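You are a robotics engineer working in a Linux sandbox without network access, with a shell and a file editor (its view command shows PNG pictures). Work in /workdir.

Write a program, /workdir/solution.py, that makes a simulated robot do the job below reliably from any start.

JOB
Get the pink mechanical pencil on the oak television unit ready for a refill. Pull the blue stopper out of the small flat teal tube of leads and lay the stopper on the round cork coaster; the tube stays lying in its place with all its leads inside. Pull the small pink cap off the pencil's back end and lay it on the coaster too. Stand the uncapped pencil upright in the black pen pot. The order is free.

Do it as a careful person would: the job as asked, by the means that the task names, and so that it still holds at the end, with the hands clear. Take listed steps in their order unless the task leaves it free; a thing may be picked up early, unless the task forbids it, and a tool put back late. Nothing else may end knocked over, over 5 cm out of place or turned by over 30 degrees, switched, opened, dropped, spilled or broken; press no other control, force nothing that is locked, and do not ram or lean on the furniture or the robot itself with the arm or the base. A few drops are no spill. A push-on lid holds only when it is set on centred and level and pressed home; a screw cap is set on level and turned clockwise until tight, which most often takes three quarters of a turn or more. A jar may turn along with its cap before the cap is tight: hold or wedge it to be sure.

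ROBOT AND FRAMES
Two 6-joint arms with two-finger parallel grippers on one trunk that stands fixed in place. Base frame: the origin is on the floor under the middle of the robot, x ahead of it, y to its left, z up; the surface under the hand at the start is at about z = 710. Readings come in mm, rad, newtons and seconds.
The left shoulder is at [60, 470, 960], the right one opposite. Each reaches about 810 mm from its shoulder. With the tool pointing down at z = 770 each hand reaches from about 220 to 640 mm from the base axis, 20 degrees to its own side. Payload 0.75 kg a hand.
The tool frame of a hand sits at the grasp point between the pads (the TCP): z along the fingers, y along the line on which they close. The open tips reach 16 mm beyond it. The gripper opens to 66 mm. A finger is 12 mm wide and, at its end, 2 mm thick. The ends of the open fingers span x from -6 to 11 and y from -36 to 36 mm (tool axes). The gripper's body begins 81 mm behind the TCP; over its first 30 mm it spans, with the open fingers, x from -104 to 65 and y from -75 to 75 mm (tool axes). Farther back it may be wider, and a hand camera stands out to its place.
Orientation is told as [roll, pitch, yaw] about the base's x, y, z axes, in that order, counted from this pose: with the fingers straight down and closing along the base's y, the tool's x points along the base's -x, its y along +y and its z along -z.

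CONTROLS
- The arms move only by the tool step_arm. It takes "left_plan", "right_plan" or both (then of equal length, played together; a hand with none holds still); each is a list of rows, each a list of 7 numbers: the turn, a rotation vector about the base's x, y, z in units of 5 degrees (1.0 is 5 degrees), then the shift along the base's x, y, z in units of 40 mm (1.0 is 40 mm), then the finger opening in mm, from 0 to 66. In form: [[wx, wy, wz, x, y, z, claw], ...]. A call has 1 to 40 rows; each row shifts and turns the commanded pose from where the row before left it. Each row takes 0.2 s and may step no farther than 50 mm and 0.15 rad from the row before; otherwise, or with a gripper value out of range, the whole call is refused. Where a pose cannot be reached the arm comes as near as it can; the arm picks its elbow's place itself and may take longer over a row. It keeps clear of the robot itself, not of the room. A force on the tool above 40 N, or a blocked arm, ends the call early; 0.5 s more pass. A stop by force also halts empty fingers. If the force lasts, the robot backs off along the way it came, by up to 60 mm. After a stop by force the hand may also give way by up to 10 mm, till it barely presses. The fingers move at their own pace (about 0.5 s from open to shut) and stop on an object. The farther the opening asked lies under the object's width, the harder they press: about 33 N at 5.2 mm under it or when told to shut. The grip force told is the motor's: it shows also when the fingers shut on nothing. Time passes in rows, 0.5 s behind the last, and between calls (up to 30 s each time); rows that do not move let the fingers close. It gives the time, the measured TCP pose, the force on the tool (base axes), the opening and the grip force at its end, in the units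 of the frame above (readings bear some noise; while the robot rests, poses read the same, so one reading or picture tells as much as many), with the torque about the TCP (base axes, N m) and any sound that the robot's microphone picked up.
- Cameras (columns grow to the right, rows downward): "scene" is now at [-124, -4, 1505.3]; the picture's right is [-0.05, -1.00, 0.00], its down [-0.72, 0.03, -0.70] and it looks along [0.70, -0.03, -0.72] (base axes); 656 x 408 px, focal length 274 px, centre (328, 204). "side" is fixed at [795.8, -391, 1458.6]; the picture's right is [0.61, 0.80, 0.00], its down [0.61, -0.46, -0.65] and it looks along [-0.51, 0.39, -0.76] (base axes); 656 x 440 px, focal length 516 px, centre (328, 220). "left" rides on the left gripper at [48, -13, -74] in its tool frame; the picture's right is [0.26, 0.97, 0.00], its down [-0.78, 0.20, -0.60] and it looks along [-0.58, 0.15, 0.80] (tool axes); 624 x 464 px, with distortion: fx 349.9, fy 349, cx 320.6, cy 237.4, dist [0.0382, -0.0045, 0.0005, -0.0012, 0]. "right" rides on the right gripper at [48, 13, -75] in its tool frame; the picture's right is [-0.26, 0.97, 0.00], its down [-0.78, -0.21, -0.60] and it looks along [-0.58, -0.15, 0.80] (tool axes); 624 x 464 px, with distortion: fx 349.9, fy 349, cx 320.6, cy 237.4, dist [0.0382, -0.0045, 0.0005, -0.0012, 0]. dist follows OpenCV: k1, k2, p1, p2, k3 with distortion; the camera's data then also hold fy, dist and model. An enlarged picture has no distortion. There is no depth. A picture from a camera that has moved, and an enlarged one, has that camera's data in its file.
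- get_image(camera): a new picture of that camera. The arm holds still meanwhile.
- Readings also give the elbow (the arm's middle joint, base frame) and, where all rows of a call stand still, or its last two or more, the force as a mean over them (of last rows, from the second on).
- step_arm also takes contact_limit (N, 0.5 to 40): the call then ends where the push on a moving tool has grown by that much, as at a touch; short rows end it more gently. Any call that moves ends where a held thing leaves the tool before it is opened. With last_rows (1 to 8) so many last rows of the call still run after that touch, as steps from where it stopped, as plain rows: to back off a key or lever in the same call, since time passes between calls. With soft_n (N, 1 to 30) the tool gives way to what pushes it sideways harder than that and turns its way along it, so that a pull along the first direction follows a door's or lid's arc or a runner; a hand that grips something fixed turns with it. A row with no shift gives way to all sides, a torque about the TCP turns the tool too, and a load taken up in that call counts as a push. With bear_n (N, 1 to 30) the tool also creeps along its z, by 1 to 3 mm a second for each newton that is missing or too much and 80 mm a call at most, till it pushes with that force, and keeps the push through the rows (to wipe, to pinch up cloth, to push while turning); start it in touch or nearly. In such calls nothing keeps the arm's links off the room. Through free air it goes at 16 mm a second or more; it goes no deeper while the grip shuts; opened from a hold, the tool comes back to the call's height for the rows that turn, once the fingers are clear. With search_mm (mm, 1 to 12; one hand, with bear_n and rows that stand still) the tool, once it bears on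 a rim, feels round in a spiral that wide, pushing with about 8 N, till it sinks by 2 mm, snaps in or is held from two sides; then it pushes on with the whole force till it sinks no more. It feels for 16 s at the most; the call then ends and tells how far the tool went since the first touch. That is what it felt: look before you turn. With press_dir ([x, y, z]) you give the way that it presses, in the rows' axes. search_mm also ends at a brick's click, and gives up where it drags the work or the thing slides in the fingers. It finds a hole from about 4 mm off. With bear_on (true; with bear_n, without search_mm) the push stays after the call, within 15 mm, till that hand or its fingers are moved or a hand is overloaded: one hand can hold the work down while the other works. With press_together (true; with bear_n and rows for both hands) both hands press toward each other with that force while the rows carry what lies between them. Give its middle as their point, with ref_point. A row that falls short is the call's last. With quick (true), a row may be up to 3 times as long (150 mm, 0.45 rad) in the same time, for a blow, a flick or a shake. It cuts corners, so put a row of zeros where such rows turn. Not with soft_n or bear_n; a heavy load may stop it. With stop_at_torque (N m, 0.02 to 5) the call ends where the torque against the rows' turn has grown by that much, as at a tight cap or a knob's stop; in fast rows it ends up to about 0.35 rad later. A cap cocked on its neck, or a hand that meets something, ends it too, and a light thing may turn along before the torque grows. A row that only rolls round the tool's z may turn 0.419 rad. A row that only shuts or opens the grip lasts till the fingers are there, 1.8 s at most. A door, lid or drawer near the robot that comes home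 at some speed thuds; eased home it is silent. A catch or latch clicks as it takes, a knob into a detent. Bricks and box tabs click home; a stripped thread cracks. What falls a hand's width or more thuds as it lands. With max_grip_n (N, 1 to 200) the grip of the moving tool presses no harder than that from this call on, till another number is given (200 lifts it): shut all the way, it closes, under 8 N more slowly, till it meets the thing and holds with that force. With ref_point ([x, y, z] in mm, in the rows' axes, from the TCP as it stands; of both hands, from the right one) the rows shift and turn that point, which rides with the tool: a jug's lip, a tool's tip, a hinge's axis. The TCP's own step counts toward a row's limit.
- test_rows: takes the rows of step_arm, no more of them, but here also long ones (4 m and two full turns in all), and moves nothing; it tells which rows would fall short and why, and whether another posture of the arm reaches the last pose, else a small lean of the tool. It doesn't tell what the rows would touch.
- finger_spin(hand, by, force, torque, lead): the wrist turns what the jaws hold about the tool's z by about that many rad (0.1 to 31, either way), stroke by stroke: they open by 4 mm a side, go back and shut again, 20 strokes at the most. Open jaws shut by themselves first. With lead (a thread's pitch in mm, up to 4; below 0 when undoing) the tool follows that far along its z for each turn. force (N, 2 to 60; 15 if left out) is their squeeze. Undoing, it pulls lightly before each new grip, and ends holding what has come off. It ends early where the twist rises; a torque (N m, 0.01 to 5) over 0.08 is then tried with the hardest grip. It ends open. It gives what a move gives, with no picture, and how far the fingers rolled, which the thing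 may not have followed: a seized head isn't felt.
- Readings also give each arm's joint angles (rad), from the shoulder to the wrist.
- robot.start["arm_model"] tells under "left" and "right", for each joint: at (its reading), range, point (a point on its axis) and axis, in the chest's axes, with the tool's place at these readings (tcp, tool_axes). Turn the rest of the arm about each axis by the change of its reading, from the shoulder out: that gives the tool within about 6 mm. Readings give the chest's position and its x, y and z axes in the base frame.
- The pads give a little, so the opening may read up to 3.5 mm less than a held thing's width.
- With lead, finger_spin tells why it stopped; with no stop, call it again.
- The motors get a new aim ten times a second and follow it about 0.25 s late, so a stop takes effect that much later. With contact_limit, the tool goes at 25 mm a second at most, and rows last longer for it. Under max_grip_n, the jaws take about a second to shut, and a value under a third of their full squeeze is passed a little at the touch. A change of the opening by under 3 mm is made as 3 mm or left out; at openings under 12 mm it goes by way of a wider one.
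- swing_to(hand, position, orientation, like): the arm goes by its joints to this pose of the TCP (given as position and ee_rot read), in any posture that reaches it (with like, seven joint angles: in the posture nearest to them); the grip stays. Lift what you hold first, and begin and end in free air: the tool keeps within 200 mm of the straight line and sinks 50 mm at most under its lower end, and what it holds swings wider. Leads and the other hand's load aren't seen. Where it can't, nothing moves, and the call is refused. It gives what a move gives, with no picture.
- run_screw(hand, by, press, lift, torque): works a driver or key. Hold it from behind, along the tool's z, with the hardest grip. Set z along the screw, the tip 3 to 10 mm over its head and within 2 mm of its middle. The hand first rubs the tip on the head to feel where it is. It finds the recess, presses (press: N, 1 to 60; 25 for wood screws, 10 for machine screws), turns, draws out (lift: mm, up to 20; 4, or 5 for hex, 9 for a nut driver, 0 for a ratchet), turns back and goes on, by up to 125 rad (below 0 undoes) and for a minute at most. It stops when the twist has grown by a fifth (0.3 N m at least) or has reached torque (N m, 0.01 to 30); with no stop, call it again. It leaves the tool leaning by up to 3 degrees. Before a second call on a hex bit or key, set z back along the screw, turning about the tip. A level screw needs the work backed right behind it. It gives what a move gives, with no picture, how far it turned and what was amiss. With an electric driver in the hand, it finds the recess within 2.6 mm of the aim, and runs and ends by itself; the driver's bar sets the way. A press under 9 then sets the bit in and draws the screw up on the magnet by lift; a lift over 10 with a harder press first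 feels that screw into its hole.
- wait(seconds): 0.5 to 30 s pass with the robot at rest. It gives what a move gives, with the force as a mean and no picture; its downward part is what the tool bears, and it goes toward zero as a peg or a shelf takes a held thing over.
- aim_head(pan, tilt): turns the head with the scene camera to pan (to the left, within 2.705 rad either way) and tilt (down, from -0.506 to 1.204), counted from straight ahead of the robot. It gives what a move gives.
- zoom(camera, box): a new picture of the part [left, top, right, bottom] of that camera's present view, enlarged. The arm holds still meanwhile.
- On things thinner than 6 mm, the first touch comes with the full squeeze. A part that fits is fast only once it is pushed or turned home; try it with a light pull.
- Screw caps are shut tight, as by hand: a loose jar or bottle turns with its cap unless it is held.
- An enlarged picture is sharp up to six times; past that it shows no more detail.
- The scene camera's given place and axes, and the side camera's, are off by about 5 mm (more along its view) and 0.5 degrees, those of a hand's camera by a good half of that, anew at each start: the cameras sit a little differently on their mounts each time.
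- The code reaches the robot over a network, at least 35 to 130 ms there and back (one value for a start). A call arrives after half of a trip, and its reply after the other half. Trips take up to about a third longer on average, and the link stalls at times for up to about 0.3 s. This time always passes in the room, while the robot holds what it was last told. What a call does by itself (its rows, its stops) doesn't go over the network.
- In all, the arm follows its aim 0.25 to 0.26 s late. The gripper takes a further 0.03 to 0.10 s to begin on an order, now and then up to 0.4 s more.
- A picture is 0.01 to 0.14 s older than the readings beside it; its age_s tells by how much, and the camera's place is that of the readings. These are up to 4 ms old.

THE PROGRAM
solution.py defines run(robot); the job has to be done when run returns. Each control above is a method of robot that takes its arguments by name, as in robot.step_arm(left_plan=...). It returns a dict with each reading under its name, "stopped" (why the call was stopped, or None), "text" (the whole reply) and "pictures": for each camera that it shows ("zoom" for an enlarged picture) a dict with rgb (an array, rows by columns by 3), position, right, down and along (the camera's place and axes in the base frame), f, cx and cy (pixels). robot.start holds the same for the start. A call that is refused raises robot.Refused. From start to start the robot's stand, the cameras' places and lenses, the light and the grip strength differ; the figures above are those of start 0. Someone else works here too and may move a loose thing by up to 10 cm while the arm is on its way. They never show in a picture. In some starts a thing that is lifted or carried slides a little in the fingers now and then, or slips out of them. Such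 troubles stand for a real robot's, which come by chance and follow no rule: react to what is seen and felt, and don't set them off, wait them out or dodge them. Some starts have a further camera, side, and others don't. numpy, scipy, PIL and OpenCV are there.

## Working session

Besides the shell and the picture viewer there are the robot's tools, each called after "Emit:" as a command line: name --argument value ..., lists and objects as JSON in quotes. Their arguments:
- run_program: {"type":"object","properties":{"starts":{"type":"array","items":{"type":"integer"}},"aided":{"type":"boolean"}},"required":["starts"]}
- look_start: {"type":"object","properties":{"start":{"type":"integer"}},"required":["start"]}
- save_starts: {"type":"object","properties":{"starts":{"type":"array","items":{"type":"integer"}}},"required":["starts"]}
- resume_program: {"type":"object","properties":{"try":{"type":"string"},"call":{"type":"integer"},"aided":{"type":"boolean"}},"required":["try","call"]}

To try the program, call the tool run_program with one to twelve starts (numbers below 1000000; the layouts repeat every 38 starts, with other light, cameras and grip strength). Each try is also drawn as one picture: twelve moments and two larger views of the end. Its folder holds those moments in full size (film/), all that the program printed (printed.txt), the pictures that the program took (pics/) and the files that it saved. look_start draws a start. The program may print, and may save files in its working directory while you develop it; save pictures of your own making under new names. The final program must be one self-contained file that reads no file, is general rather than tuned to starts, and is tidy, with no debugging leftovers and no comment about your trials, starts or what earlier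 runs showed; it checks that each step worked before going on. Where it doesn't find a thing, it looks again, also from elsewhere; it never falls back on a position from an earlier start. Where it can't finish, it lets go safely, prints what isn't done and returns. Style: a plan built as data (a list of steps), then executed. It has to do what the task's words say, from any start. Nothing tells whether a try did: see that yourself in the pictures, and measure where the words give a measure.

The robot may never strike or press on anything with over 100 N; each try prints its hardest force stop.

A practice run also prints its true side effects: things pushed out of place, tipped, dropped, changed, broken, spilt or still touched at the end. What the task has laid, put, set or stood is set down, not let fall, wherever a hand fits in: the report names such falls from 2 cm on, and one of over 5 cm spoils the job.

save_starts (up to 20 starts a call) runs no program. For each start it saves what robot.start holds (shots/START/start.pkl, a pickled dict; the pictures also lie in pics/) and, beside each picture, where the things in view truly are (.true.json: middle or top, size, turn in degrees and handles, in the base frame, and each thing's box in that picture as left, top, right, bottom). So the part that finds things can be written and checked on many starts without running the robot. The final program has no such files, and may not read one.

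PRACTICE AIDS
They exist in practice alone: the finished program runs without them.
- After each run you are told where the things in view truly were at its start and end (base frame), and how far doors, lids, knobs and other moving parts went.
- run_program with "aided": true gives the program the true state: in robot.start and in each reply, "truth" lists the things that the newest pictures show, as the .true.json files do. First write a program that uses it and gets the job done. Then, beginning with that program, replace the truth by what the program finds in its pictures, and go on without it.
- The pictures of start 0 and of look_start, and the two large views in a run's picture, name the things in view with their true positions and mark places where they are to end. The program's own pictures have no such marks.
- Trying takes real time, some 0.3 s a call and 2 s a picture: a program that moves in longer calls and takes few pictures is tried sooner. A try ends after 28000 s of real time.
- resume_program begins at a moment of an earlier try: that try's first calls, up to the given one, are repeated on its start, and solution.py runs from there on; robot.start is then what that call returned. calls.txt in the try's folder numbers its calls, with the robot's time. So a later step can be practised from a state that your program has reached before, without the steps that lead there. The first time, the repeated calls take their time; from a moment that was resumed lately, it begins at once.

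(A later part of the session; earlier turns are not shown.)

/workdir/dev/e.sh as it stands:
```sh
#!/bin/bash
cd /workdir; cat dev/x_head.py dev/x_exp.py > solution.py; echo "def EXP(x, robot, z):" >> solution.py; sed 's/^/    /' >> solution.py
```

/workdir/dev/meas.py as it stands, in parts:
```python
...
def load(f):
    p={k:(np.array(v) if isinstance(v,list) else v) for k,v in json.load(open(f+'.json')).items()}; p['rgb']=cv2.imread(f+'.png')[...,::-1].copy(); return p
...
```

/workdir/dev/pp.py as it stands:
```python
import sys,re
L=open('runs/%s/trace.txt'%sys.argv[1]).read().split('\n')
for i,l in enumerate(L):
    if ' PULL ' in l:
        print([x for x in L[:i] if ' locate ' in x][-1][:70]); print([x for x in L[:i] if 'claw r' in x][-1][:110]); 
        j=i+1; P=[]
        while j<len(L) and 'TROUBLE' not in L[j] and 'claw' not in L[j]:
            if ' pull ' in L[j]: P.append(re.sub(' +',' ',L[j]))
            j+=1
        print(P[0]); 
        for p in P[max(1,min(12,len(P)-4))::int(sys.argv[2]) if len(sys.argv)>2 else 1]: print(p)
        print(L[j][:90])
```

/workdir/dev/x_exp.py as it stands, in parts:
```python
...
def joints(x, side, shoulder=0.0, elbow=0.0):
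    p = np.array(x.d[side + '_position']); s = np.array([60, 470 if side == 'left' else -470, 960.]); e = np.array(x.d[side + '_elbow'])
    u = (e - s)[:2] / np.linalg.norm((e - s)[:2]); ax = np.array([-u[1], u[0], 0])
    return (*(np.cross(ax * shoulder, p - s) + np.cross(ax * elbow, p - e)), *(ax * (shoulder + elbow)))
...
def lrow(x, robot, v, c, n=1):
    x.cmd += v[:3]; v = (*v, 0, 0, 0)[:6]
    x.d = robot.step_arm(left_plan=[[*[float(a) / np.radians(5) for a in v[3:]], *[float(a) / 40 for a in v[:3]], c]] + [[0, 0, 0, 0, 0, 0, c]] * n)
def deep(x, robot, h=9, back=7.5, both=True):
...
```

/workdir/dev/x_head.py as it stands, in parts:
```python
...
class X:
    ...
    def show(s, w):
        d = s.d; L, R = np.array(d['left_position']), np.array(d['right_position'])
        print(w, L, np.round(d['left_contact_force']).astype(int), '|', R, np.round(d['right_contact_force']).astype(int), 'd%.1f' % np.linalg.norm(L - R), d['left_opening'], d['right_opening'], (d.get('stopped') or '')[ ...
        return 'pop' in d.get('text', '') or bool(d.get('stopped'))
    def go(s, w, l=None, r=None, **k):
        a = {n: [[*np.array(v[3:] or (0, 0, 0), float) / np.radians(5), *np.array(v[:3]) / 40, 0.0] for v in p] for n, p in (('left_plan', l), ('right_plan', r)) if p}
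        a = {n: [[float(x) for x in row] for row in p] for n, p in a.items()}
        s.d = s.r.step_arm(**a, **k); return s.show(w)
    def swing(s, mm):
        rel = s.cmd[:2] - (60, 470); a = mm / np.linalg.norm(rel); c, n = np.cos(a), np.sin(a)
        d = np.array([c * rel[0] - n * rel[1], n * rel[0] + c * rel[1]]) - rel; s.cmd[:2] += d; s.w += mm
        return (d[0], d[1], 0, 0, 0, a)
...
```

Emit:
resume_program --try "039_start55" --call 94

```text
start 55: the program ran to its end; ended at 144 s after 4 calls; force stops 0; side effects: lead tube is still touched; picture: runs/072_start55/film.png
truly, at the start (base frame, mm): lead tube middle [465.0, 170.0, 713.0], turned -90.0 degrees; pink pencil button middle [519.0, -79.0, 715.0], slid to -0.0 (shut 0.0, open 3.0); mechanical pencil middle [520.0, -11.0, 716.0], turned 0.0 degrees; pen pot middle [640.0, -100.0, 759.0], turned -90.0 degrees; lead tube cap middle [430.0, 170.0, 713.0], turned -90.0 degrees; coaster middle [610.0, 100.0, 713.0], turned -90.0 degrees
truly, at the end (base frame, mm): lead tube middle [452.0, 156.0, 714.0], turned -41.0 degrees; pink pencil button middle [519.0, -79.0, 715.0], slid to -0.0 (shut 0.0, open 3.0); mechanical pencil middle [520.0, -11.0, 716.0], turned 0.0 degrees; pen pot middle [640.0, -100.0, 759.0], turned -90.0 degrees; fine pencil lead middle [451.0, 157.0, 713.0], turned -40.0 degrees; fine pencil lead middle [454.0, 154.0, 712.0], turned -40.0 degrees; fine pencil lead middle [451.0, 155.0, 713.0], turned -40.0 degrees; fine pencil lead middle [452.0, 153.0, 712.0], turned -40.0 degrees; fine pencil lead middle [449.0, 154.0, 713.0], turned -40.0 degrees; fine pencil lead middle [450.0, 152.0, 712.0], turned -40.0 degrees; lead tube cap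 middle [430.0, 130.0, 714.0], turned -41.0 degrees; coaster middle [610.0, 100.0, 713.0], turned -90.0 degrees; book middle [442.0, 170.0, 487.0], turned -90.0 degrees; book middle [442.0, 98.0, 487.0], turned -90.0 degrees; book middle [442.0, 62.0, 487.0], turned -90.0 degrees; book middle [442.0, 134.0, 487.0], turned -90.0 degrees
truly, parts that move: pink pencil button slides from 0 (shut) to 3 (open) mm: -0 at the start, -0 to -0 on the way, -0 at the end
start [456.3 152.5 724.8] [0 0 1] | [391.1  98.6 723.7] [ 0 -1 -1] d84.6 11.2 10.9  
[43.8 50.9]
w44 [459.9 157.2 726.5] [ -9 -17   0] | [396.2  99.5 726.9] [ 7  8 -5] d85.9 11.2 10.9  
t4 [460.8 158.6 726.5] [-11 -14   0] | [396.7 100.8 728. ] [ 18  28 -10] d86.3 11.2 10.9  
      [46.4 47.3] [-0.12, -0.15, 0.09] [-0.25, 0.03, 0.04] 30.0
t4 [461.6 159.4 726.7] [ -6 -18   1] | [396.6 101.6 728.5] [16 28 -9] d87.0 11.2 11.2  
      [46.6 42.5] [-0.15, 0.02, 0.11] [-0.2, 0.01, 0.08] 30.1
t4 [477.9 184.6 724.7] [-10   4   2] | [392.   97.5 724.2] [-5 -9  2] d122.3 11.2 0.3 stopped in row 1 (right hand): the held thing left the tool; the comma 
      [48.9 36.2] [0.06, -0.47, 0.12] [0.28, -0.14, 0.08] 0.1
```

```bash
cd /workdir && ls runs/070_start58/pics | tail -30 | tr '\n' ' '; ls runs/070_start58/film; cat runs/055_start52/printed.txt runs/056_start52/printed.txt runs/061_start52/printed.txt | cut -c1-150
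```

```text
281_zoom.json 281_zoom.png 282_zoom.json 282_zoom.png 283_zoom.json 283_zoom.png 286_zoom.json 286_zoom.png 290_left.json 290_left.png 293_left.json 293_left.png 298_left.json 298_left.png 306_zoom.json 306_zoom.png 310_right.json 310_right.png 316_right.json 316_right.png 322_right.json 322_right.png 360_zoom.json 360_zoom.png 361_zoom.json 361_zoom.png 362_zoom.json 362_zoom.png 363_zoom.json 363_zoom.png 00_0s.png
01_26s.png
02_53s.png
03_75s.png
04_100s.png
05_134s.png
06_158s.png
07_195s.png
08_251s.png
09_315s.png
10_398s.png
11_470s.png
start [464.9 129.3 726.3] [1 0 0] | [407.8  72.4 722.7] [ -4 -10   2] d80.7 11.1 11.1  
[42.7 46.9]
[ 4.8 -2.9  9.3] -0.048000000000000015
in [457.7 129.2 737.5] [ 18 -10  -8] | [407.6  72.8 723. ] [1 1 0] d76.8 11.1 24.1  
shut [458.2 128.8 738.4] [ 15 -10  -9] | [406.1  74.2 723.2] [ 5 12  1] d77.0 11.1 11.3  
down [461.5 119.3 730.4] [-3  4 10] | [404.8  74.  722.1] [-2 -1  0] d73.0 22.0 11.2  
shut [461.4 119.5 727.7] [ 4 -3  4] | [405.9  72.9 722.2] [-1 -1  0] d72.7 0.0 11.2  
w32 [477.2 143.6 724.6] [-16   8   4] | [405.9  73.  722.2] [0 0 0] d100.4 0.0 11.2  
before [477.2 143.6 724.6] [-16   8   4] | [405.9  73.  722.2] [0 0 0] d100.4 0.0 11.2  
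w36 [479.4 146.2 724.1] [-7  3  4] | [406.   72.9 722.2] [-1 -1  0] d103.7 0.0 11.2  
e0 [479.6 146.7 723.9] [-1  1  3] | [406.   72.8 722.1] [0 2 3] d104.3 0.0 11.2  
e1 [479.6 146.8 723.7] [-1  0  3] | [406.7  72.6 721.9] [1 4 5] d104.0 0.0 11.2  
e2 [479.6 146.9 723.6] [-2  1  4] | [406.7  72.3 721.5] [5 9 7] d104.3 0.0 11.3  
e3 [479.6 147.  723.4] [-3  0  4] | [406.7  72.2 721.5] [ 5  9 10] d104.5 0.0 11.3  
e4 [479.8 147.2 723.6] [-1  0  4] | [406.7  72.2 721.4] [ 2  5 14] d104.8 0.0 11.2  
e5 [479.9 147.2 723.5] [-3  1  5] | [406.8  72.2 721.4] [-2 -4 16] d104.8 0.0 11.2  
e6 [479.9 147.2 723.5] [-2  1  5] | [406.8  72.1 721.5] [-1 -3 21] d104.8 0.0 11.2  
e7 [479.9 147.2 723.5] [-2  0  4] | [406.9  72.1 721.5] [ -3 -10  24] d104.8 0.0 11.2  
e8 [479.9 147.2 723.5] [-1 -1  4] | [406.9  72.2 721.6] [ 2  0 27] d104.7 0.0 11.2  
e9 [480.  147.2 723.4] [-1  1  5] | [407.1  72.1 721.5] [ -4 -10  32] d104.7 0.0 11.2  
start [464.9 129.3 726.3] [1 0 0] | [407.8  72.4 722.7] [ -4 -10   2] d80.7 11.1 11.1  
[42.7 46.9]
[ 4.8 -2.9  9.3] -0.048000000000000015
in [457.7 129.2 737.5] [ 18 -11  -8] | [407.6  72.8 723. ] [1 1 0] d76.8 11.1 24.1  
shut [458.  128.7 738.4] [ 17 -11  -9] | [406.1  74.2 723.2] [ 5 12  1] d76.8 11.1 11.3  
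down [452.4 131.4 724.5] [ 2 -1 -1] | [407.   73.  722.6] [-2 -1  0] d74.0 43.9 11.3  
shut [453.8 130.  726.3] [-12   7   0] | [402.6  76.  722.7] [-2 -1  0] d74.5 11.1 11.3  
w32 [456.5 131.2 727.6] [  1 -18  -2] | [406.   76.4 724.5] [ 2  6 -1] d74.6 11.1 11.3  
before [458.9 133.3 728.1] [ -6 -18   0] | [407.8  77.2 726.5] [ 6  8 -4] d75.9 11.1 11.3  
w48 [461.  136.2 728.2] [ -6 -18   0] | [408.   77.5 727. ] [ 6  9 -3] d79.1 11.4 11.3  
e0 [461.7 137.  728.1] [ -6 -18   0] | [408.7  77.8 727.5] [ 9 16 -2] d79.5 11.1 11.3  
e1 [461.9 137.3 728.1] [ -6 -17  -2] | [408.7  78.  727.6] [ 6 10  0] d79.7 11.1 11.3  
e2 [461.9 137.5 728.1] [ -6 -18  -2] | [408.8  77.7 727.2] [14 24  2] d80.0 11.1 11.3  
e3 [461.9 137.7 728. ] [ -6 -17  -2] | [408.1  76.8 724.1] [ 8 11  4] d81.4 11.2 11.4  
e4 [461.9 137.8 727.9] [ -7 -18  -1] | [407.6  75.6 721.4] [13 21  6] d82.8 11.1 11.2  
e5 [461.9 137.9 727.9] [ -7 -17  -1] | [407.6  75.6 721.5] [14 24  8] d82.9 11.1 11.2  
e6 [461.9 138.1 727.8] [ -7 -17  -1] | [407.7  75.6 721.4] [12 25 11] d83.0 11.1 11.2  
e7 [461.9 138.2 727.7] [ -7 -17  -1] | [407.8  75.6 721.4] [10 17 15] d83.0 11.1 11.2  
e8 [461.8 138.2 727.7] [ -8 -15  -1] | [407.9  75.6 721.4] [ 6 10 19] d82.8 11.1 11.2  
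e9 [461.7 138.1 727.8] [-15 -12  -2] | [407.9  75.6 721.4] [ 2 -2 25] d82.7 11.1 11.2  
start [464.9 129.3 726.3] [1 0 0] | [407.8  72.4 722.7] [ -4 -10   2] d80.7 11.1 11.1  
[42.7 46.9]
8 7.1 7.3 11.4 slip at 24 [0.3 0.3 0.3 0.6 5.4] 11.4 11.1 None
11 11.4 12.8 11.2 slip at 38.0 [0.4 0.7 0.8 1.6 5.5] 11.4 11.1 None
14 11.8 12.7 11.2 slip at 40.0 [0.7 1.2 1.8 3.  4.5] 11.4 11.1 None
17 18.0 17.5 11.1 slip at 44.0 [1.  0.9 1.  1.3 3.7] 11.6 11.1 None
20 16.5 17.3 11.1 slip at 44.0 [0.7 0.9 1.3 2.5 3.2] 11.2 11.1 None
23 21.5 22.1 11.1 slip at 46.0 [ 0.6  0.6  0.8  1.9 43.3] 10.9 0.0 stopped in row 1 (right hand): the held thing left the tool; the commanded pose is 
```

```bash
cd /workdir && python3 - <<'P'
import json,glob
f=sorted(glob.glob('shots/*/pics/*.true.json'))
seen={}
for x in f:
    d=json.load(open(x))
    for t in (d if isinstance(d,list) else d.get('things',d.get('truth',[]))):
        seen.setdefault(t['name'],t)
for k,t in seen.items(): print(k,{a:b for a,b in t.items() if a not in('name','box')})
P
ls runs/064_start58 runs/067_start58 runs/055_start52; cat start0/pics/000_right.json | head -50
```

```text
lead tube {'centre': [415.0, 120.0, 713.0], 'size': [12.0, 6.0, 71.0], 'yaw': -90.0, 'tilt': 90, 'foot_top_z': [710.0, 716.0]}
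pink pencil button {'centre': [469.0, -129.0, 715.0], 'handles': [[470.0, -140.0, 715.0]], 'moves': 'slides', 'axis': [0.0, 1.0, 0.01], 'now': -0.0, 'shut_open': [0.0, 3.0]}
mechanical pencil {'centre': [470.0, -61.0, 716.0], 'size': [13.0, 11.0, 122.0], 'yaw': 0.0, 'tilt': 90, 'foot_top_z': [708.0, 723.0]}
pen pot {'centre': [590.0, -150.0, 759.0], 'size': [80.0, 80.0, 98.0], 'yaw': -90.0, 'tilt': 0, 'foot_top_z': [710.0, 808.0]}
lead tube cap {'centre': [380.0, 120.0, 713.0], 'size': [12.0, 6.0, 11.0], 'yaw': -90.0, 'tilt': 90, 'foot_top_z': [710.0, 716.0]}
fine pencil lead {'centre': [416.0, 118.0, 712.0], 'size': [1.0, 1.0, 60.0], 'yaw': -90.0, 'tilt': 90, 'foot_top_z': [712.0, 712.0]}
coaster {'centre': [560.0, 50.0, 713.0], 'size': [100.0, 100.0, 6.0], 'yaw': -90.0, 'tilt': 0, 'foot_top_z': [710.0, 716.0]}
pencil cap {'centre': [469.0, -133.0, 715.0], 'size': [8.0, 8.0, 14.0], 'yaw': 0.0, 'tilt': 90, 'foot_top_z': [710.0, 720.0]}
runs/055_start52:
calls.txt
film
film.png
pics
printed.txt
solution.py
z.png

runs/064_start58:
calls.txt
film
film.png
pics
printed.txt
solution.py
z.png

runs/067_start58:
calls.txt
film
film.png
pics
printed.txt
solution.py
z.png
{"position": [250.4, -178.8, 1178.4], "right": [0.2545, 0.9671, -0.0077], "down": [0.7782, -0.2001, 0.5954], "along": [0.5743, -0.1574, -0.8034], "f": 349.9, "cx": 320.6, "cy": 237.4, "fy": 349.0, "dist": [0.0382, -0.0045, 0.0005, -0.0012, 0], "model": "radial", "age_s": 0.047}
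```

View /workdir/runs/067_start58/z.png

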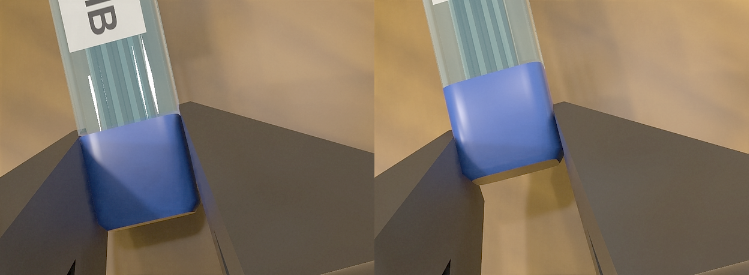

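```bash
cd /workdir && for r in 058_start57 059_start58 060_start55 063_start58; do echo == $r; cut -c1-140 runs/$r/printed.txt; done; python3 dev/pp.py 039_start42 | tail -7;  python3 dev/pp.py 039_start60 | tail -9; python3 dev/pp.py 070_start60 | tail -8
```

```text
== 058_start57
start [464.1 131.7 727.9] [ 1 -1 -1] | [409.5  66.  725. ] [-3 -5  2] d85.5 11.0 10.8  
[38.9 37. ]
w52 [469.4 136.6 730.8] [ -4 -20   1] | [416.9  67.5 729.5] [ 9  7 -4] d86.8 11.0 10.8  
lead [470.1 137.6 730.6] [ -6 -19   1] | [418.4  67.7 730.4] [12 14  0] d86.9 11.0 10.8  
e0 [470.3 138.  730.6] [ -8 -18   1] | [418.6  68.  730.6] [11 13 -2] d87.0 11.0 10.8  
e1 [470.2 138.1 730.5] [ -8 -18   1] | [418.7  67.9 730.1] [20 30 -3] d87.1 11.0 10.8  
e2 [470.2 138.1 730.5] [ -9 -18   0] | [418.7  67.8 730. ] [18 22 -1] d87.1 11.0 10.8  
e3 [470.  138.  730.4] [ -9 -19   1] | [418.4  67.9 729.7] [13 16  0] d87.0 11.0 10.8  
e4 [493.7 172.  727.9] [-6  2  1] | [413.5  63.9 724.2] [ 8 12  5] d134.7 11.0 10.8  POP
== 059_start58
start [443.6 139.1 721.6] [1 0 1] | [377.6  94.  723.4] [ 0 -3  0] d80.0 11.1 10.8  
[40.4 44. ]
w52 [449.4 145.  724.9] [-23 -11   5] | [385.2  96.5 729.1] [ 8  7 -3] d80.6 11.1 10.8  
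lead [450.5 146.2 725.2] [-23 -10   6] | [386.4  96.9 729.6] [6 1 5] d81.0 11.1 10.8  
e0 [450.9 146.6 725.2] [-23 -11   4] | [386.9  97.1 729.5] [12 15  2] d81.0 11.1 10.8  
e1 [451.  146.5 725.2] [-22 -11   4] | [386.6  96.5 728.4] [13 16  1] d81.6 11.1 11.1  
e2 [451.  146.4 725.2] [-21 -12   5] | [386.3  95.6 727.1] [12 11  4] d82.3 11.1 11.1  
e3 [465.  164.9 723.4] [-10   4   6] | [382.6  93.3 723.3] [ 9 14  9] d109.2 11.1 1.6  
e4 [473.9 177.6 722.7] [ 3 -1  0] | [382.   93.2 723.3] [-2 -5  1] d124.8 11.1 0.0 stopped in row 1 (right hand): the held thing left the to
== 060_start55
start [456.3 152.5 724.8] [0 0 1] | [391.1  98.6 723.7] [ 0 -1 -1] d84.6 11.2 10.9  
[43.8 50.9]
w52 [460.8 157.9 727.5] [ -8 -20   1] | [397.1  99.9 727.8] [ 9 11 -6] d86.1 11.2 10.9  
lead [461.6 158.9 727.4] [ -8 -19  -1] | [398.3 100.6 728.3] [16 23 -3] d86.1 11.2 10.9  
e0 [461.6 159.1 727.3] [ -8 -19   1] | [398.4 100.5 728.2] [18 26 -3] d86.2 11.2 10.9  
e1 [461.5 159.1 727.3] [ -9 -19   0] | [397.2  99.3 726. ] [15 24 -3] d87.8 11.2 10.9  
e2 [461.4 159.2 727.2] [-10 -19   0] | [396.7  98.7 725.1] [18 29 -1] d88.6 11.2 10.9  
e3 [465.2 164.7 726.7] [ 0 -7  1] | [395.5  97.3 723.4] [10 21  6] d97.0 11.2 7.3  
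e4 [482.3 190.7 725.1] [-5  1  1] | [393.2  96.9 723.6] [ 0 -2  0] d129.4 11.2 0.0 stopped in row 1 (right hand): the held thing left the to
== 063_start58
start [443.6 139.1 721.6] [1 0 1] | [377.6  94.  723.4] [ 0 -3  0] d80.0 11.1 10.8  
[40.4 44. ]
[ 0.   0.  -0.1] [ 0.3  0.  -0.4] [ 0.3  0.  -0.2] 33.0
shut [444.1 139.3 721.4] [-12   8   7] | [377.9  94.3 724.2] [-1 -4  0] d80.1 11.1 10.8  
[ 0.5  0.6 -1.1] [ 0.5  0.7 -1.1] [ 0.4  0.7 -1.1] 33.0
shut [444.4 138.9 721.7] [-7  5  7] | [378.9  94.7 723.3] [-1 -2  6] d79.0 11.1 10.8  
w52 [447.2 143.4 721.6] [-28  -9   8] | [384.   95.3 725.6] [6 1 2] d79.5 11.1 11.1  
lead [448.4 144.4 721.5] [-25 -11   7] | [384.4  96.1 726.1] [9 8 1] d80.3 11.1 11.1  
e0 [448.7 144.7 721.5] [-24 -12   7] | [384.7  96.3 726.2] [6 0 2] d80.4 11.1 10.8  
e1 [448.7 144.7 721.4] [-23 -12   5] | [384.8  96.2 726.2] [10 11  0] d80.4 11.1 10.8  
e2 [448.7 144.7 721.3] [-22 -14   5] | [384.8  96.  726. ] [10 10  2] d80.5 11.1 10.8  
e3 [448.8 144.8 721.2] [-21 -13   5] | [384.4  95.1 725.2] [20 31 -2] d81.4 11.1 11.1  
e4 [448.4 144.7 721. ] [-21 -12   5] | [383.3  94.4 723.7] [18 30 -3] d82.3 11.1 11.1  
e5 [448.4 144.7 720.9] [-20 -14   5] | [383.3  94.2 723.5] [17 27 -1] d82.4 11.1 11.1  
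e6 [448.4 144.2 721. ] [-4  2  3] | [382.8  94.  723.4] [ -5 -12   3] d82.6 11.1 10.8 stopped in row 1 (right hand): the force on the tool p
#99 locate 0.69 (437.6,123.0,710.0,-140.1°) moved (-0.5,-0.2,0.0,0.0°)
#100 claw r [18. 14. 10.  0.  0.] -> 10.9 33.3 (408.9,98.1,716.1,39.7°)
#101 pull (456.2,136.6,715.7,-140.5°) [ 3 -2 6] o11.1 (408.9,98.1,716.2,39.7°) [ -6 -12 5] o10.9 d61.0
#113 pull (460.8,139.8,716.5,-138.3°) [-21 -14 6] o11.1 (414.9,98.6,719.2,40.0°) [ 5 3 -1] o10.9 d61.7
#114 pull (462.0,141.1,716.8,-138.1°) [-16 -16 5] o11.1 (416.4,99.9,719.8,40.2°) [17 28 -5] o10.9 d61.5
#115 pull (462.0,141.3,716.7,-137.9°) [-10 -18 4] o11.1 (416.4,99.8,719.7,40.2°) [18 29 -4] o10.9 d61.6
#116 pull (480.0,165.1,715.4,-135.3°) [-3 -4 7] o11.1 (413.1,96.7,716.1,40.1°) [ 9 15 2] o10.9 d95.6
#100 claw r [18. 14. 10.  0.  0.] -> 11.2 30.3 (400.3,66.0,714.1,45.0°)
#101 pull (449.1,111.9,715.1,-135.4°) [-5 1 4] o11.2 (400.3,66.0,714.0,45.0°) [2 8 2] o11.2 d66.9
#113 pull (453.1,116.3,717.0,-133.0°) [-20 -12 3] o11.2 (405.1,68.7,717.4,45.0°) [ 6 10 -3] o11.2 d67.6
#114 pull (454.0,117.1,717.1,-132.8°) [-18 -13 4] o11.2 (406.1,69.2,718.2,45.2°) [ 6 7 -4] o11.2 d67.8
#115 pull (454.2,117.2,717.1,-132.8°) [-18 -14 4] o11.2 (406.3,69.3,718.3,45.3°) [15 22 -4] o11.2 d67.7
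#116 pull (454.2,117.3,717.1,-132.8°) [-18 -14 4] o11.2 (406.2,69.3,718.2,45.3°) [16 29 -4] o11.2 d67.9
#117 pull (454.2,117.2,717.1,-132.8°) [-19 -14 3] o11.2 (406.1,69.3,718.0,45.3°) [18 30 -3] o11.2 d67.9
#118 pull (454.0,117.1,717.1,-132.8°) [-18 -15 3] o11.2 (405.9,68.9,717.2,45.4°) [18 30 -3] o11.2 d68.1
#119 pull (475.0,144.3,714.8,-130.4°) [-14 5 6] o11.2 (402.8,64.6,713.9,45.5°) [10 18 5] o10.8 d107.5
#120 pull (456.4,118.0,732.9,-132.6°) [-14 -16 0] o11.2 (410.3,71.2,722.3,44.6°) [18 27 0] o11.2 d65.7
#121 pull (456.4,118.1,732.8,-132.5°) [-14 -16 -1] o11.2 (409.8,71.0,722.0,44.9°) [15 20 0] o10.8 d66.2
#122 pull (456.4,118.1,732.8,-132.5°) [-14 -15 -1] o11.2 (408.6,68.9,719.5,44.8°) [17 23 0] o11.2 d68.6
#123 pull (456.4,118.1,732.7,-132.4°) [-14 -15 -2] o11.2 (406.9,66.6,716.7,45.0°) [14 20 2] o11.2 d71.3
#124 pull (456.4,118.2,732.7,-132.3°) [-14 -15 -1] o11.2 (405.3,64.1,714.0,44.7°) [14 20 4] o10.5 d74.4
#125 pull (456.4,118.2,732.6,-132.3°) [-14 -16 -1] o11.2 (405.3,64.1,714.0,44.7°) [19 32 2] o10.5 d74.4
#126 pull (480.4,149.6,729.1,-129.5°) [-3 1 0] o11.2 (402.8,61.5,714.0,44.5°) [ 9 12 9] o10.5 d117.4
#130 claw l [11.2 14.7 18.2 23.2 28.2] -> 28.0 0.2 (479.7,149.8,715.1,-129.3°)Traceback (most recent call last):
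  File "/workdir/dev/pp.py", line 12, in <module>
    print(L[j][:90])
          ~^^^
IndexError: list index out of range
Traceback (most recent call last):
  File "/workdir/dev/pp.py", line 12, in <module>
    print(L[j][:90])
          ~^^^
IndexError: list index out of range
```

```bash
cd /workdir && cat >> dev/x_exp.py <<'P'
def rrow(x, robot, v, c, n=1):
    v = (*v, 0, 0, 0)[:6]
    x.d = robot.step_arm(right_plan=[[*[float(a) / np.radians(5) for a in v[3:]], *[float(a) / 40 for a in v[:3]], c]] + [[0, 0, 0, 0, 0, 0, c]] * n)
def lift_right(x, robot, h):
    p0 = np.array(x.d['right_position']); goal = p0 + (0, 0, h)
    rrow(x, robot, joints(x, 'right', -.02), 0, 0)
    for i in range(25):
        e = goal - x.d['right_position']
        if np.linalg.norm(e) < 1.5: break
        rrow(x, robot, e * min(.6, 6 / np.linalg.norm(e)), 0, 1)
    print(i, np.array(x.d['right_position']) - p0)
def slip_test(x, robot, n, top=60):
    dist = lambda: np.linalg.norm(np.array(x.d['right_position']) - x.d['left_position'])
    x.d = robot.step_arm(left_plan=[[0] * 7] * 8, max_grip_n=n); g, o, w0 = x.d['left_grasp_force'], x.d['left_opening'], x.w
    x.show('shut'); lrow(x, robot, x.swing(8), 0, 0); d0 = dist(); log = []
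    while x.w - w0 < top and not x.d['stopped'] and 'pop' not in x.d['text']:
        g1 = x.d['left_grasp_force']; lrow(x, robot, x.swing(2), 0, 0); log.append(dist() - d0)
        if log[-1] > 3: break
    print(n, g, g1, o, 'slip at', x.w - w0, np.array(log[-5:])); x.show('end')
P
dev/e.sh <<'P'
lrow(x, robot, (0, 0, 0), 44, 3)
lift_right(x, robot, 19)
slip_test(x, robot, 8)
P
```

```text
(no output)
```

Emit:
resume_program --try "039_start52" --call 96

```text
start 52: the program ran to its end; ended at 168 s after 15 calls; force stops 0; side effects: lead tube was pushed out of place; lead tube is still touched; lead tube/cap is still touched; picture: runs/073_start52/film.png
truly, at the start (base frame, mm): lead tube middle [515.0, 120.0, 713.0], turned -90.0 degrees; pink pencil button middle [569.0, -129.0, 715.0], slid to -0.0 (shut 0.0, open 3.0); mechanical pencil middle [570.0, -61.0, 716.0], turned 0.0 degrees; pen pot middle [690.0, -150.0, 759.0], turned -90.0 degrees; lead tube cap middle [480.0, 120.0, 713.0], turned -90.0 degrees
truly, at the end (base frame, mm): lead tube middle [443.0, 106.0, 735.0], turned -44.0 degrees; pink pencil button middle [569.0, -129.0, 715.0], slid to -0.0 (shut 0.0, open 3.0); mechanical pencil middle [570.0, -61.0, 716.0], turned 0.0 degrees; pen pot middle [690.0, -150.0, 759.0], turned -90.0 degrees; lead tube cap middle [419.0, 81.0, 735.0], turned -45.0 degrees; fine pencil lead middle [446.0, 106.0, 734.0], turned -44.0 degrees; fine pencil lead middle [442.0, 109.0, 734.0], turned -44.0 degrees; fine pencil lead middle [443.0, 107.0, 734.0], turned -44.0 degrees; fine pencil lead middle [443.0, 105.0, 734.0], turned -44.0 degrees; fine pencil lead middle [441.0, 106.0, 734.0], turned -44.0 degrees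; fine pencil lead middle [441.0, 104.0, 734.0], turned -44.0 degrees; coaster middle [660.0, 50.0, 713.0], turned -90.0 degrees; book middle [492.0, 120.0, 487.0], turned -90.0 degrees; book middle [492.0, 84.0, 487.0], turned -90.0 degrees; book middle [492.0, 48.0, 487.0], turned -90.0 degrees; book middle [492.0, 12.0, 487.0], turned -90.0 degrees
truly, parts that move: pink pencil button slides from 0 (shut) to 3 (open) mm: -0 at the start, -0 to -0 on the way, -0 at the end
start [464.9 129.3 726.3] [1 0 0] | [407.8  72.4 722.7] [ -4 -10   2] d80.7 11.1 11.1  
[42.7 46.9]
5 [-0.2  0.8 18.9]
shut [465.  128.4 726.7] [-2  1  2] | [408.   72.4 742.3] [  9  17 -12] d81.4 8.8 11.1  
8 7.0 7.5 8.8 slip at 20 [0.1 0.2 0.1 0.1 3.8]
end [467.6 131.9 726.4] [-1 -7  0] | [409.3  72.5 744.8] [ 8 16 -8] d85.2 8.8 11.1
```

```bash
cd /workdir; cat runs/040_start52/printed.txt runs/041_start52/printed.txt | cut -c1-260; dev/e.sh <<'P'
x.go('w44', l=[x.swing(11) for i in range(4)])
u = np.array(x.d['right_position']) - x.d['left_position']; u[2] = 0; u /= np.linalg.norm(u)
x.go('tug', r=[tuple(80 * u + (0, 0, 10))], quick=True)
print(x.d['stopped'])
P
```

```text
start [464.9 129.3 726.3] [1 0 0] | [407.8  72.4 722.7] [ -4 -10   2] d80.7 11.1 11.1  
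[42.7 46.9]
w32 [467.6 131.6 727.4] [ -7 -11   0] | [411.1  73.4 724.4] [5 6 0] d81.2 11.1 11.1  
tug [482.3 151.9 726.3] [ 9 -6  0] | [384.4  44.7 721.8] [-2 -1  0] d145.2 11.1 0.0 stopped in row 1 (right hand): the held thing left the tool; the comma 
clock: 152.8
left_position: [482.3, 151.9, 726.3]
left_ee_rot: [-0.003, 0.337, 0.804]
left_contact_force: [9.0, -5.6, -0.5]
left_torque: [-0.01, 0.39, -0.09]
left_opening: 11.1
left_grasp_force: 26.0
left_joint angles: [0.524, 1.0, 0.0, 1.124, 0.365, 1.127, 1.15]
left_elbow: [306.0, 328.2, 1071.8]
r
start [464.9 129.3 726.3] [1 0 0] | [407.8  72.4 722.7] [ -4 -10   2] d80.7 11.1 11.1  
[42.7 46.9]
w32 [467.6 131.6 727.4] [ -7 -11   0] | [411.1  73.4 724.4] [5 6 0] d81.2 11.1 11.1  
tug [482.2 151.9 726.3] [ 8 -5  0] | [339.6  -0.1 723.9] [-1  0  1] d208.4 11.1 0.0 stopped in row 1 (right hand): the held thing left the tool; the comma 
t_joint angles: [1.108, 0.801, 0.0, 1.686, -1.192, 0.223, -1.71]
right_elbow: [174.0, -240.1, 1126.0]
right joints allow a turn about the tool's z of: [4.712, -1.396]
chest position: [0.1, 0.1, 960.0]
chest axes: [[1.0, 0.0, 0.0], [0.0, 1.0, 0.0], [0.0, 0.0, 1.0]]
head pan, tilt: [-0.401, 0.862]
stopped in row 1 (right hand): the held thing left the tool; the commanded pose is now the measured one
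```

Emit:
resume_program --try "039_start58" --call 96

```text
start 58: the program ran to its end; ended at 153 s after 2 calls; force stops 0; side effects: lead tube was pushed out of place; lead tube is still touched; lead tube/cap is still touched; picture: runs/074_start58/film.png
truly, at the start (base frame, mm): lead tube middle [415.0, 120.0, 713.0], turned -90.0 degrees; pink pencil button middle [469.0, -129.0, 715.0], slid to -0.0 (shut 0.0, open 3.0); mechanical pencil middle [470.0, -61.0, 716.0], turned 0.0 degrees; pen pot middle [590.0, -150.0, 759.0], turned -90.0 degrees; lead tube cap middle [380.0, 120.0, 713.0], turned -90.0 degrees; fine pencil lead middle [414.0, 119.0, 712.0], turned -90.0 degrees; fine pencil lead middle [416.0, 118.0, 712.0], turned -90.0 degrees; coaster middle [560.0, 50.0, 713.0], turned -90.0 degrees
truly, at the end (base frame, mm): lead tube middle [446.0, 148.0, 714.0], turned -44.0 degrees; mechanical pencil middle [470.0, -61.0, 716.0], turned 0.0 degrees; pen pot middle [590.0, -150.0, 759.0], turned -90.0 degrees; lead tube cap middle [330.0, 49.0, 713.0], turned -52.0 degrees; fine pencil lead middle [443.0, 148.0, 713.0], turned -44.0 degrees; fine pencil lead middle [447.0, 144.0, 713.0], turned -44.0 degrees; fine pencil lead middle [444.0, 146.0, 713.0], turned -44.0 degrees; fine pencil lead middle [444.0, 144.0, 713.0], turned -43.0 degrees; fine pencil lead middle [442.0, 145.0, 713.0], turned -44.0 degrees; fine pencil lead middle [442.0, 143.0, 713.0], turned -44.0 degrees; coaster middle [560.0, 50.0, 713.0], turned -90.0 degrees; paper sheet middle [730.0, -55.0, 710.0], its own corners [[621.0, 91.0, 710.0], [628.0, -206.0, 710.0], [838.0, -200.0, 710.0], [831.0, 97.0, 710.0]], 100% lying open
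truly, parts that move: pink pencil button slides from 0 (shut) to 3 (open) mm: -0 at the start, -0 to -0 on the way, -0 at the end
start [443.6 139.1 721.6] [1 0 1] | [377.6  94.  723.4] [ 0 -3  0] d80.0 11.1 10.8  
[40.4 44. ]
w44 [448.9 145.3 723.9] [-19 -10   4] | [384.4  97.  729.2] [ 5  0 -2] d80.8 11.1 10.8  
tug [469.4 173.4 721.8] [-12   6   4] | [315.9  50.  723.9] [  5  16 -10] d197.0 11.1 10.8  POP
None
```

Emit:
resume_program --try "039_start55" --call 94

```text
start 55: the program ran to its end; ended at 142 s after 2 calls; force stops 0; side effects: lead tube is still touched; picture: runs/075_start55/film.png
truly, at the start (base frame, mm): lead tube middle [465.0, 170.0, 713.0], turned -90.0 degrees; pink pencil button middle [519.0, -79.0, 715.0], slid to -0.0 (shut 0.0, open 3.0); mechanical pencil middle [520.0, -11.0, 716.0], turned 0.0 degrees; pen pot middle [640.0, -100.0, 759.0], turned -90.0 degrees; lead tube cap middle [430.0, 170.0, 713.0], turned -90.0 degrees; coaster middle [610.0, 100.0, 713.0], turned -90.0 degrees
truly, at the end (base frame, mm): lead tube middle [452.0, 156.0, 714.0], turned -40.0 degrees; pink pencil button middle [519.0, -79.0, 715.0], slid to -0.0 (shut 0.0, open 3.0); mechanical pencil middle [520.0, -11.0, 716.0], turned 0.0 degrees; pen pot middle [640.0, -100.0, 759.0], turned -90.0 degrees; fine pencil lead middle [451.0, 158.0, 713.0], turned -40.0 degrees; fine pencil lead middle [454.0, 155.0, 713.0], turned -40.0 degrees; fine pencil lead middle [452.0, 155.0, 713.0], turned -40.0 degrees; fine pencil lead middle [452.0, 153.0, 713.0], turned -40.0 degrees; fine pencil lead middle [449.0, 154.0, 713.0], turned -40.0 degrees; fine pencil lead middle [450.0, 152.0, 713.0], turned -40.0 degrees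; coaster middle [610.0, 100.0, 713.0], turned -90.0 degrees; book middle [442.0, 170.0, 487.0], turned -90.0 degrees; book middle [442.0, 134.0, 487.0], turned -90.0 degrees; book middle [442.0, 98.0, 487.0], turned -90.0 degrees; book middle [442.0, 26.0, 487.0], turned -90.0 degrees; book middle [442.0, 62.0, 487.0], turned -90.0 degrees
truly, parts that move: pink pencil button slides from 0 (shut) to 3 (open) mm: -0 at the start, -0 to -0 on the way, -0 at the end
start [456.3 152.5 724.8] [0 0 1] | [391.1  98.6 723.7] [ 0 -1 -1] d84.6 11.2 10.9  
[43.8 50.9]
w44 [459.9 157.2 726.5] [ -9 -17   0] | [396.2  99.5 726.9] [ 7  8 -5] d85.9 11.2 10.9  
tug [478.1 185.2 724.9] [-10   4   1] | [329.9  40.8 729.2] [ 1  2 -2] d207.0 11.2 0.0 stopped in row 1 (right hand): the held thing left the tool; the comma 
stopped in row 1 (right hand): the held thing left the tool; the commanded pose is now the measured one
```

Emit:
resume_program --try "039_start57" --call 97

```text
start 57: the program ran to its end; ended at 155 s after 2 calls; force stops 0; side effects: lead tube is still touched; lead tube/cap is still touched; picture: runs/076_start57/film.png
truly, at the start (base frame, mm): lead tube middle [465.0, 120.0, 713.0], turned -90.0 degrees; pink pencil button middle [519.0, -129.0, 715.0], slid to -0.0 (shut 0.0, open 3.0); mechanical pencil middle [520.0, -61.0, 716.0], turned 0.0 degrees; pen pot middle [640.0, -150.0, 759.0], turned -90.0 degrees; lead tube cap middle [430.0, 120.0, 713.0], turned -90.0 degrees; pencil cap middle [519.0, -133.0, 715.0], turned 0.0 degrees; coaster middle [610.0, 50.0, 713.0], turned -90.0 degrees
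truly, at the end (base frame, mm): lead tube middle [462.0, 138.0, 713.0], turned -44.0 degrees; mechanical pencil middle [520.0, -61.0, 716.0], turned 0.0 degrees; pen pot middle [640.0, -150.0, 759.0], turned -90.0 degrees; lead tube cap middle [360.0, 23.0, 716.0], turned -48.0 degrees; fine pencil lead middle [462.0, 134.0, 712.0], turned -44.0 degrees; fine pencil lead middle [459.0, 137.0, 712.0], turned -44.0 degrees; fine pencil lead middle [460.0, 135.0, 712.0], turned -44.0 degrees; fine pencil lead middle [460.0, 133.0, 712.0], turned -44.0 degrees; fine pencil lead middle [458.0, 134.0, 712.0], turned -44.0 degrees; fine pencil lead middle [458.0, 132.0, 712.0], turned -44.0 degrees; coaster middle [610.0, 50.0, 713.0], turned -90.0 degrees; book middle [442.0, 120.0, 487.0], turned -90.0 degrees; book middle [442.0, 84.0, 487.0], turned -90.0 degrees; book middle [442.0, 12.0, 487.0], turned -90.0 degrees; book middle [442.0, 48.0, 487.0], turned -90.0 degrees; book middle [442.0, -24.0, 487.0], turned -90.0 degrees
truly, parts that move: pink pencil button slides from 0 (shut) to 3 (open) mm: -0 at the start, -0 to -0 on the way, -0 at the end
start [464.1 131.7 727.9] [ 1 -1 -1] | [409.5  66.  725. ] [-3 -5  2] d85.5 11.0 10.8  
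[38.9 37. ]
w44 [468.7 135.7 729.8] [ -8 -15   0] | [416.   67.  728.6] [ 7  5 -3] d86.6 11.0 10.8  
tug [488.6 164.8 727.6] [ 3 -2  0] | [363.2   2.3 728.1] [ 7 14 -9] d205.3 11.0 10.8  POP
None
```

```bash
cd /workdir && dev/e.sh <<'P'
x.go('w36', l=[x.swing(12) for i in range(3)])
u = np.array(x.d['right_position']) - x.d['left_position']; u[2] = 0; u /= np.linalg.norm(u)
x.go('tug', r=[tuple(148 * u + (0, 0, 10))], quick=True)
print(x.d['stopped'], x.d['clock'])
P
```

```text
(no output)
```

Emit:
resume_program --try "039_start55" --call 94

```text
start 55: the program ran to its end; ended at 142 s after 2 calls; force stops 0; side effects: lead tube was pushed out of place; lead tube is still touched; picture: runs/077_start55/film.png
truly, at the start (base frame, mm): lead tube middle [465.0, 170.0, 713.0], turned -90.0 degrees; pink pencil button middle [519.0, -79.0, 715.0], slid to -0.0 (shut 0.0, open 3.0); mechanical pencil middle [520.0, -11.0, 716.0], turned 0.0 degrees; pen pot middle [640.0, -100.0, 759.0], turned -90.0 degrees; lead tube cap middle [430.0, 170.0, 713.0], turned -90.0 degrees; coaster middle [610.0, 100.0, 713.0], turned -90.0 degrees
truly, at the end (base frame, mm): lead tube middle [447.0, 150.0, 714.0], turned -41.0 degrees; pink pencil button middle [519.0, -79.0, 715.0], slid to -0.0 (shut 0.0, open 3.0); mechanical pencil middle [520.0, -11.0, 716.0], turned 0.0 degrees; pen pot middle [640.0, -100.0, 759.0], turned -90.0 degrees; fine pencil lead middle [446.0, 151.0, 713.0], turned -40.0 degrees; fine pencil lead middle [449.0, 148.0, 713.0], turned -41.0 degrees; fine pencil lead middle [447.0, 149.0, 713.0], turned -40.0 degrees; fine pencil lead middle [447.0, 147.0, 713.0], turned -40.0 degrees; fine pencil lead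 middle [445.0, 148.0, 713.0], turned -40.0 degrees; fine pencil lead middle [445.0, 146.0, 713.0], turned -40.0 degrees; coaster middle [610.0, 100.0, 713.0], turned -90.0 degrees; book middle [442.0, 170.0, 487.0], turned -90.0 degrees; book middle [442.0, 134.0, 487.0], turned -90.0 degrees; book middle [442.0, 98.0, 487.0], turned -90.0 degrees; book middle [442.0, 62.0, 487.0], turned -90.0 degrees; book middle [442.0, 26.0, 487.0], turned -90.0 degrees
truly, parts that move: pink pencil button slides from 0 (shut) to 3 (open) mm: -0 at the start, -0 to -0 on the way, -0 at the end
start [456.3 152.5 724.8] [0 0 1] | [391.1  98.6 723.7] [ 0 -1 -1] d84.6 11.2 10.9  
[43.8 50.9]
w36 [458.9 155.9 726. ] [ -6 -15   0] | [394.9  98.9 725.8] [ 5  4 -4] d85.7 11.2 10.9  
tug [474.1 179.1 724.8] [-10   4   0] | [299.4  14.3 732.1] [-1 -6  0] d240.3 11.2 0.3 stopped in row 1 (right hand): the held thing left the tool; the comma 
stopped in row 1 (right hand): the held thing left the tool; the commanded pose is now the measured one 142.3
```

```bash
cd /workdir && dev/e.sh <<'P'
deep(x, robot, 6, 7, False)
x.go('w40', l=[x.swing(10) for i in range(4)])
u = np.array(x.d['right_position']) - x.d['left_position']; u[2] = 0; u /= np.linalg.norm(u)
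x.go('tug', r=[tuple(110 * u + (0, 0, 10))], quick=True)
print(x.d['stopped'], x.d['clock'])
P
```

```text
(no output)
```

Emit:
resume_program --try "039_start55" --call 94

```text
start 55: the program ran to its end; ended at 156 s after 15 calls; force stops 1, the hardest at 40 N; side effects: lead tube was pushed out of place; lead tube is still touched; lead tube/cap is still touched; picture: runs/078_start55/film.png
truly, at the start (base frame, mm): lead tube middle [465.0, 170.0, 713.0], turned -90.0 degrees; pink pencil button middle [519.0, -79.0, 715.0], slid to -0.0 (shut 0.0, open 3.0); mechanical pencil middle [520.0, -11.0, 716.0], turned 0.0 degrees; pen pot middle [640.0, -100.0, 759.0], turned -90.0 degrees; lead tube cap middle [430.0, 170.0, 713.0], turned -90.0 degrees; coaster middle [610.0, 100.0, 713.0], turned -90.0 degrees
truly, at the end (base frame, mm): lead tube middle [432.0, 129.0, 729.0], turned -42.0 degrees; pink pencil button middle [519.0, -79.0, 715.0], slid to -0.0 (shut 0.0, open 3.0); mechanical pencil middle [520.0, -11.0, 716.0], turned 0.0 degrees; pen pot middle [640.0, -100.0, 759.0], turned -90.0 degrees; lead tube cap middle [409.0, 103.0, 732.0], turned -42.0 degrees; fine pencil lead middle [430.0, 126.0, 729.0], turned -41.0 degrees; fine pencil lead middle [431.0, 124.0, 729.0], turned -42.0 degrees; fine pencil lead middle [427.0, 125.0, 729.0], turned -42.0 degrees; fine pencil lead middle [429.0, 123.0, 729.0], turned -42.0 degrees; fine pencil lead middle [428.0, 125.0, 729.0], turned -42.0 degrees; fine pencil lead middle [431.0, 123.0, 729.0], turned -42.0 degrees; coaster middle [610.0, 100.0, 713.0], turned -90.0 degrees; book middle [442.0, 170.0, 487.0], turned -90.0 degrees; book middle [442.0, 98.0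, 487.0], turned -90.0 degrees; book middle [442.0, 134.0, 487.0], turned -90.0 degrees; book middle [442.0, 62.0, 487.0], turned -90.0 degrees
truly, parts that move: pink pencil button slides from 0 (shut) to 3 (open) mm: -0 at the start, -0 to -0 on the way, -0 at the end
start [456.3 152.5 724.8] [0 0 1] | [391.1  98.6 723.7] [ 0 -1 -1] d84.6 11.2 10.9  
[43.8 50.9]
[ 3.2 -2.4  7.2] -0.048000000000000015
in [452.5 151.4 735.2] [14 -7 -8] | [391.1  98.7 724.2] [0 1 0] d81.7 11.2 23.9  
shut [452.9 151.  736.1] [13 -6 -9] | [390.2  99.3 724.6] [1 2 0] d82.1 11.2 10.9  
w40 [457.  154.9 738.3] [ -4 -17  -8] | [395.6 100.3 727.6] [ 6  9 -4] d82.9 11.2 10.9  
tug [461.9 159.9 738.7] [1 5 0] | [386.8  93.6 735.8] [-12 -22   6] d100.2 10.9 0.0 stopped in row 1 (right hand): the force on the tool passed its limit  
stopped in row 1 (right hand): the force on the tool passed its limit at 40 N (the readings are from after the stop); the commanded pose is now the measured one 155.8
```

View /workdir/runs/077_start55/film.png

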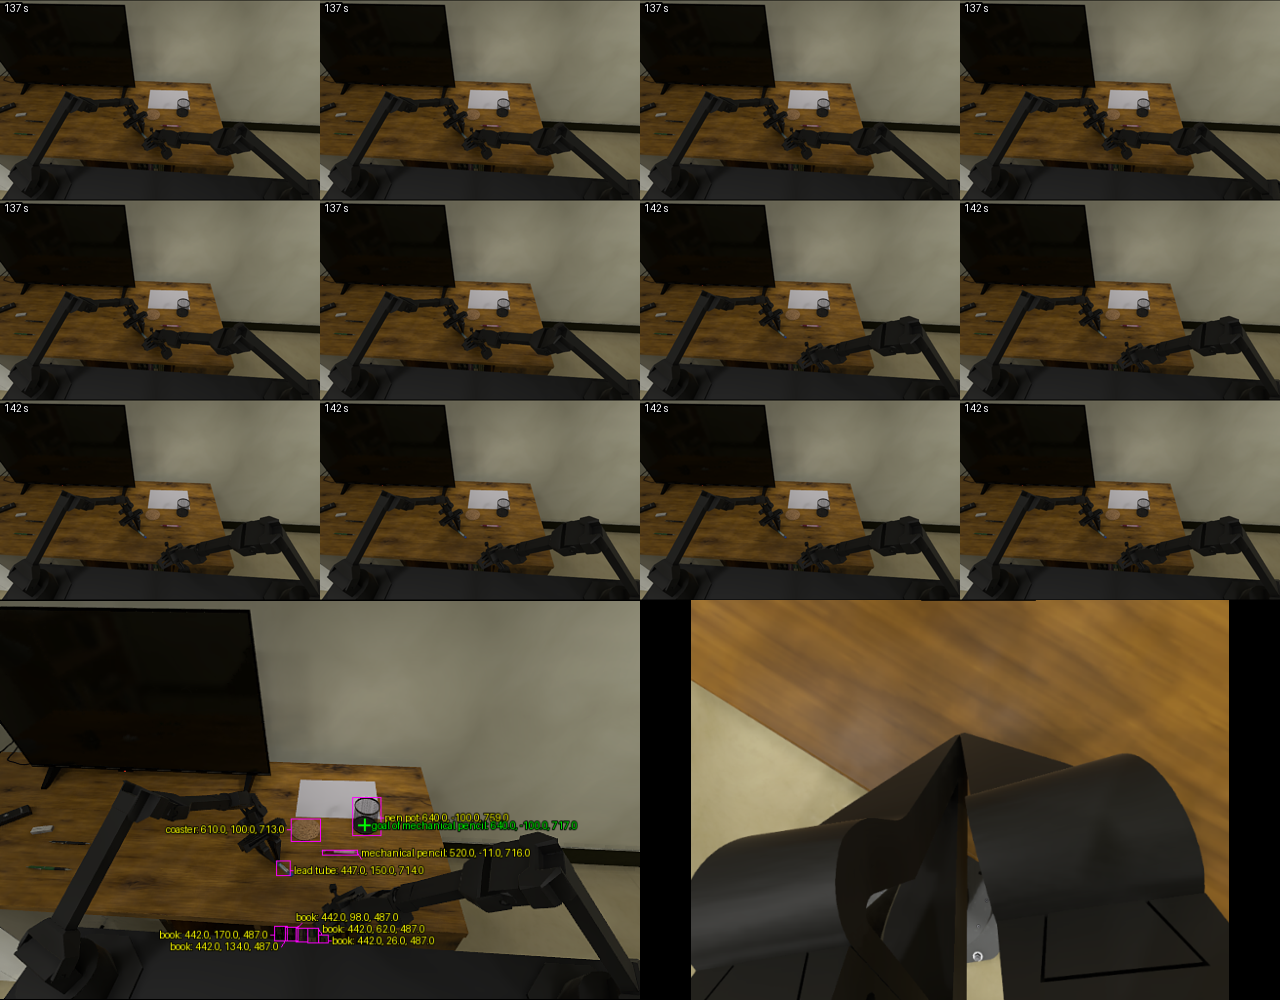

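```bash
cd /workdir && python3 - <<'P'
import json,numpy as np,cv2
ims=[]
for n in ('side','scene'):
    im=cv2.imread(f'start0/pics/000_{n}.png'); im=(255*(im/255.)**0.5).astype(np.uint8); c=json.load(open(f'start0/pics/000_{n}.json'))
    def pr(p):
        d=np.array(p,float)-c['position']; return (int(c['cx']+c['f']*d@c['right']/(d@c['along'])),int(c['cy']+c['f']*d@c['down']/(d@c['along'])))
    for x,z,col in ((220,840,(0,255,0)),(220,710,(0,0,255))):
        for y in range(-400,401,40): cv2.circle(im,pr((x,y,z)),1,col,-1)
    ims.append(cv2.resize(im,(656,440)))
cv2.imwrite('dev/o.png',np.hstack(ims))
P
```

```text
(no output)
```

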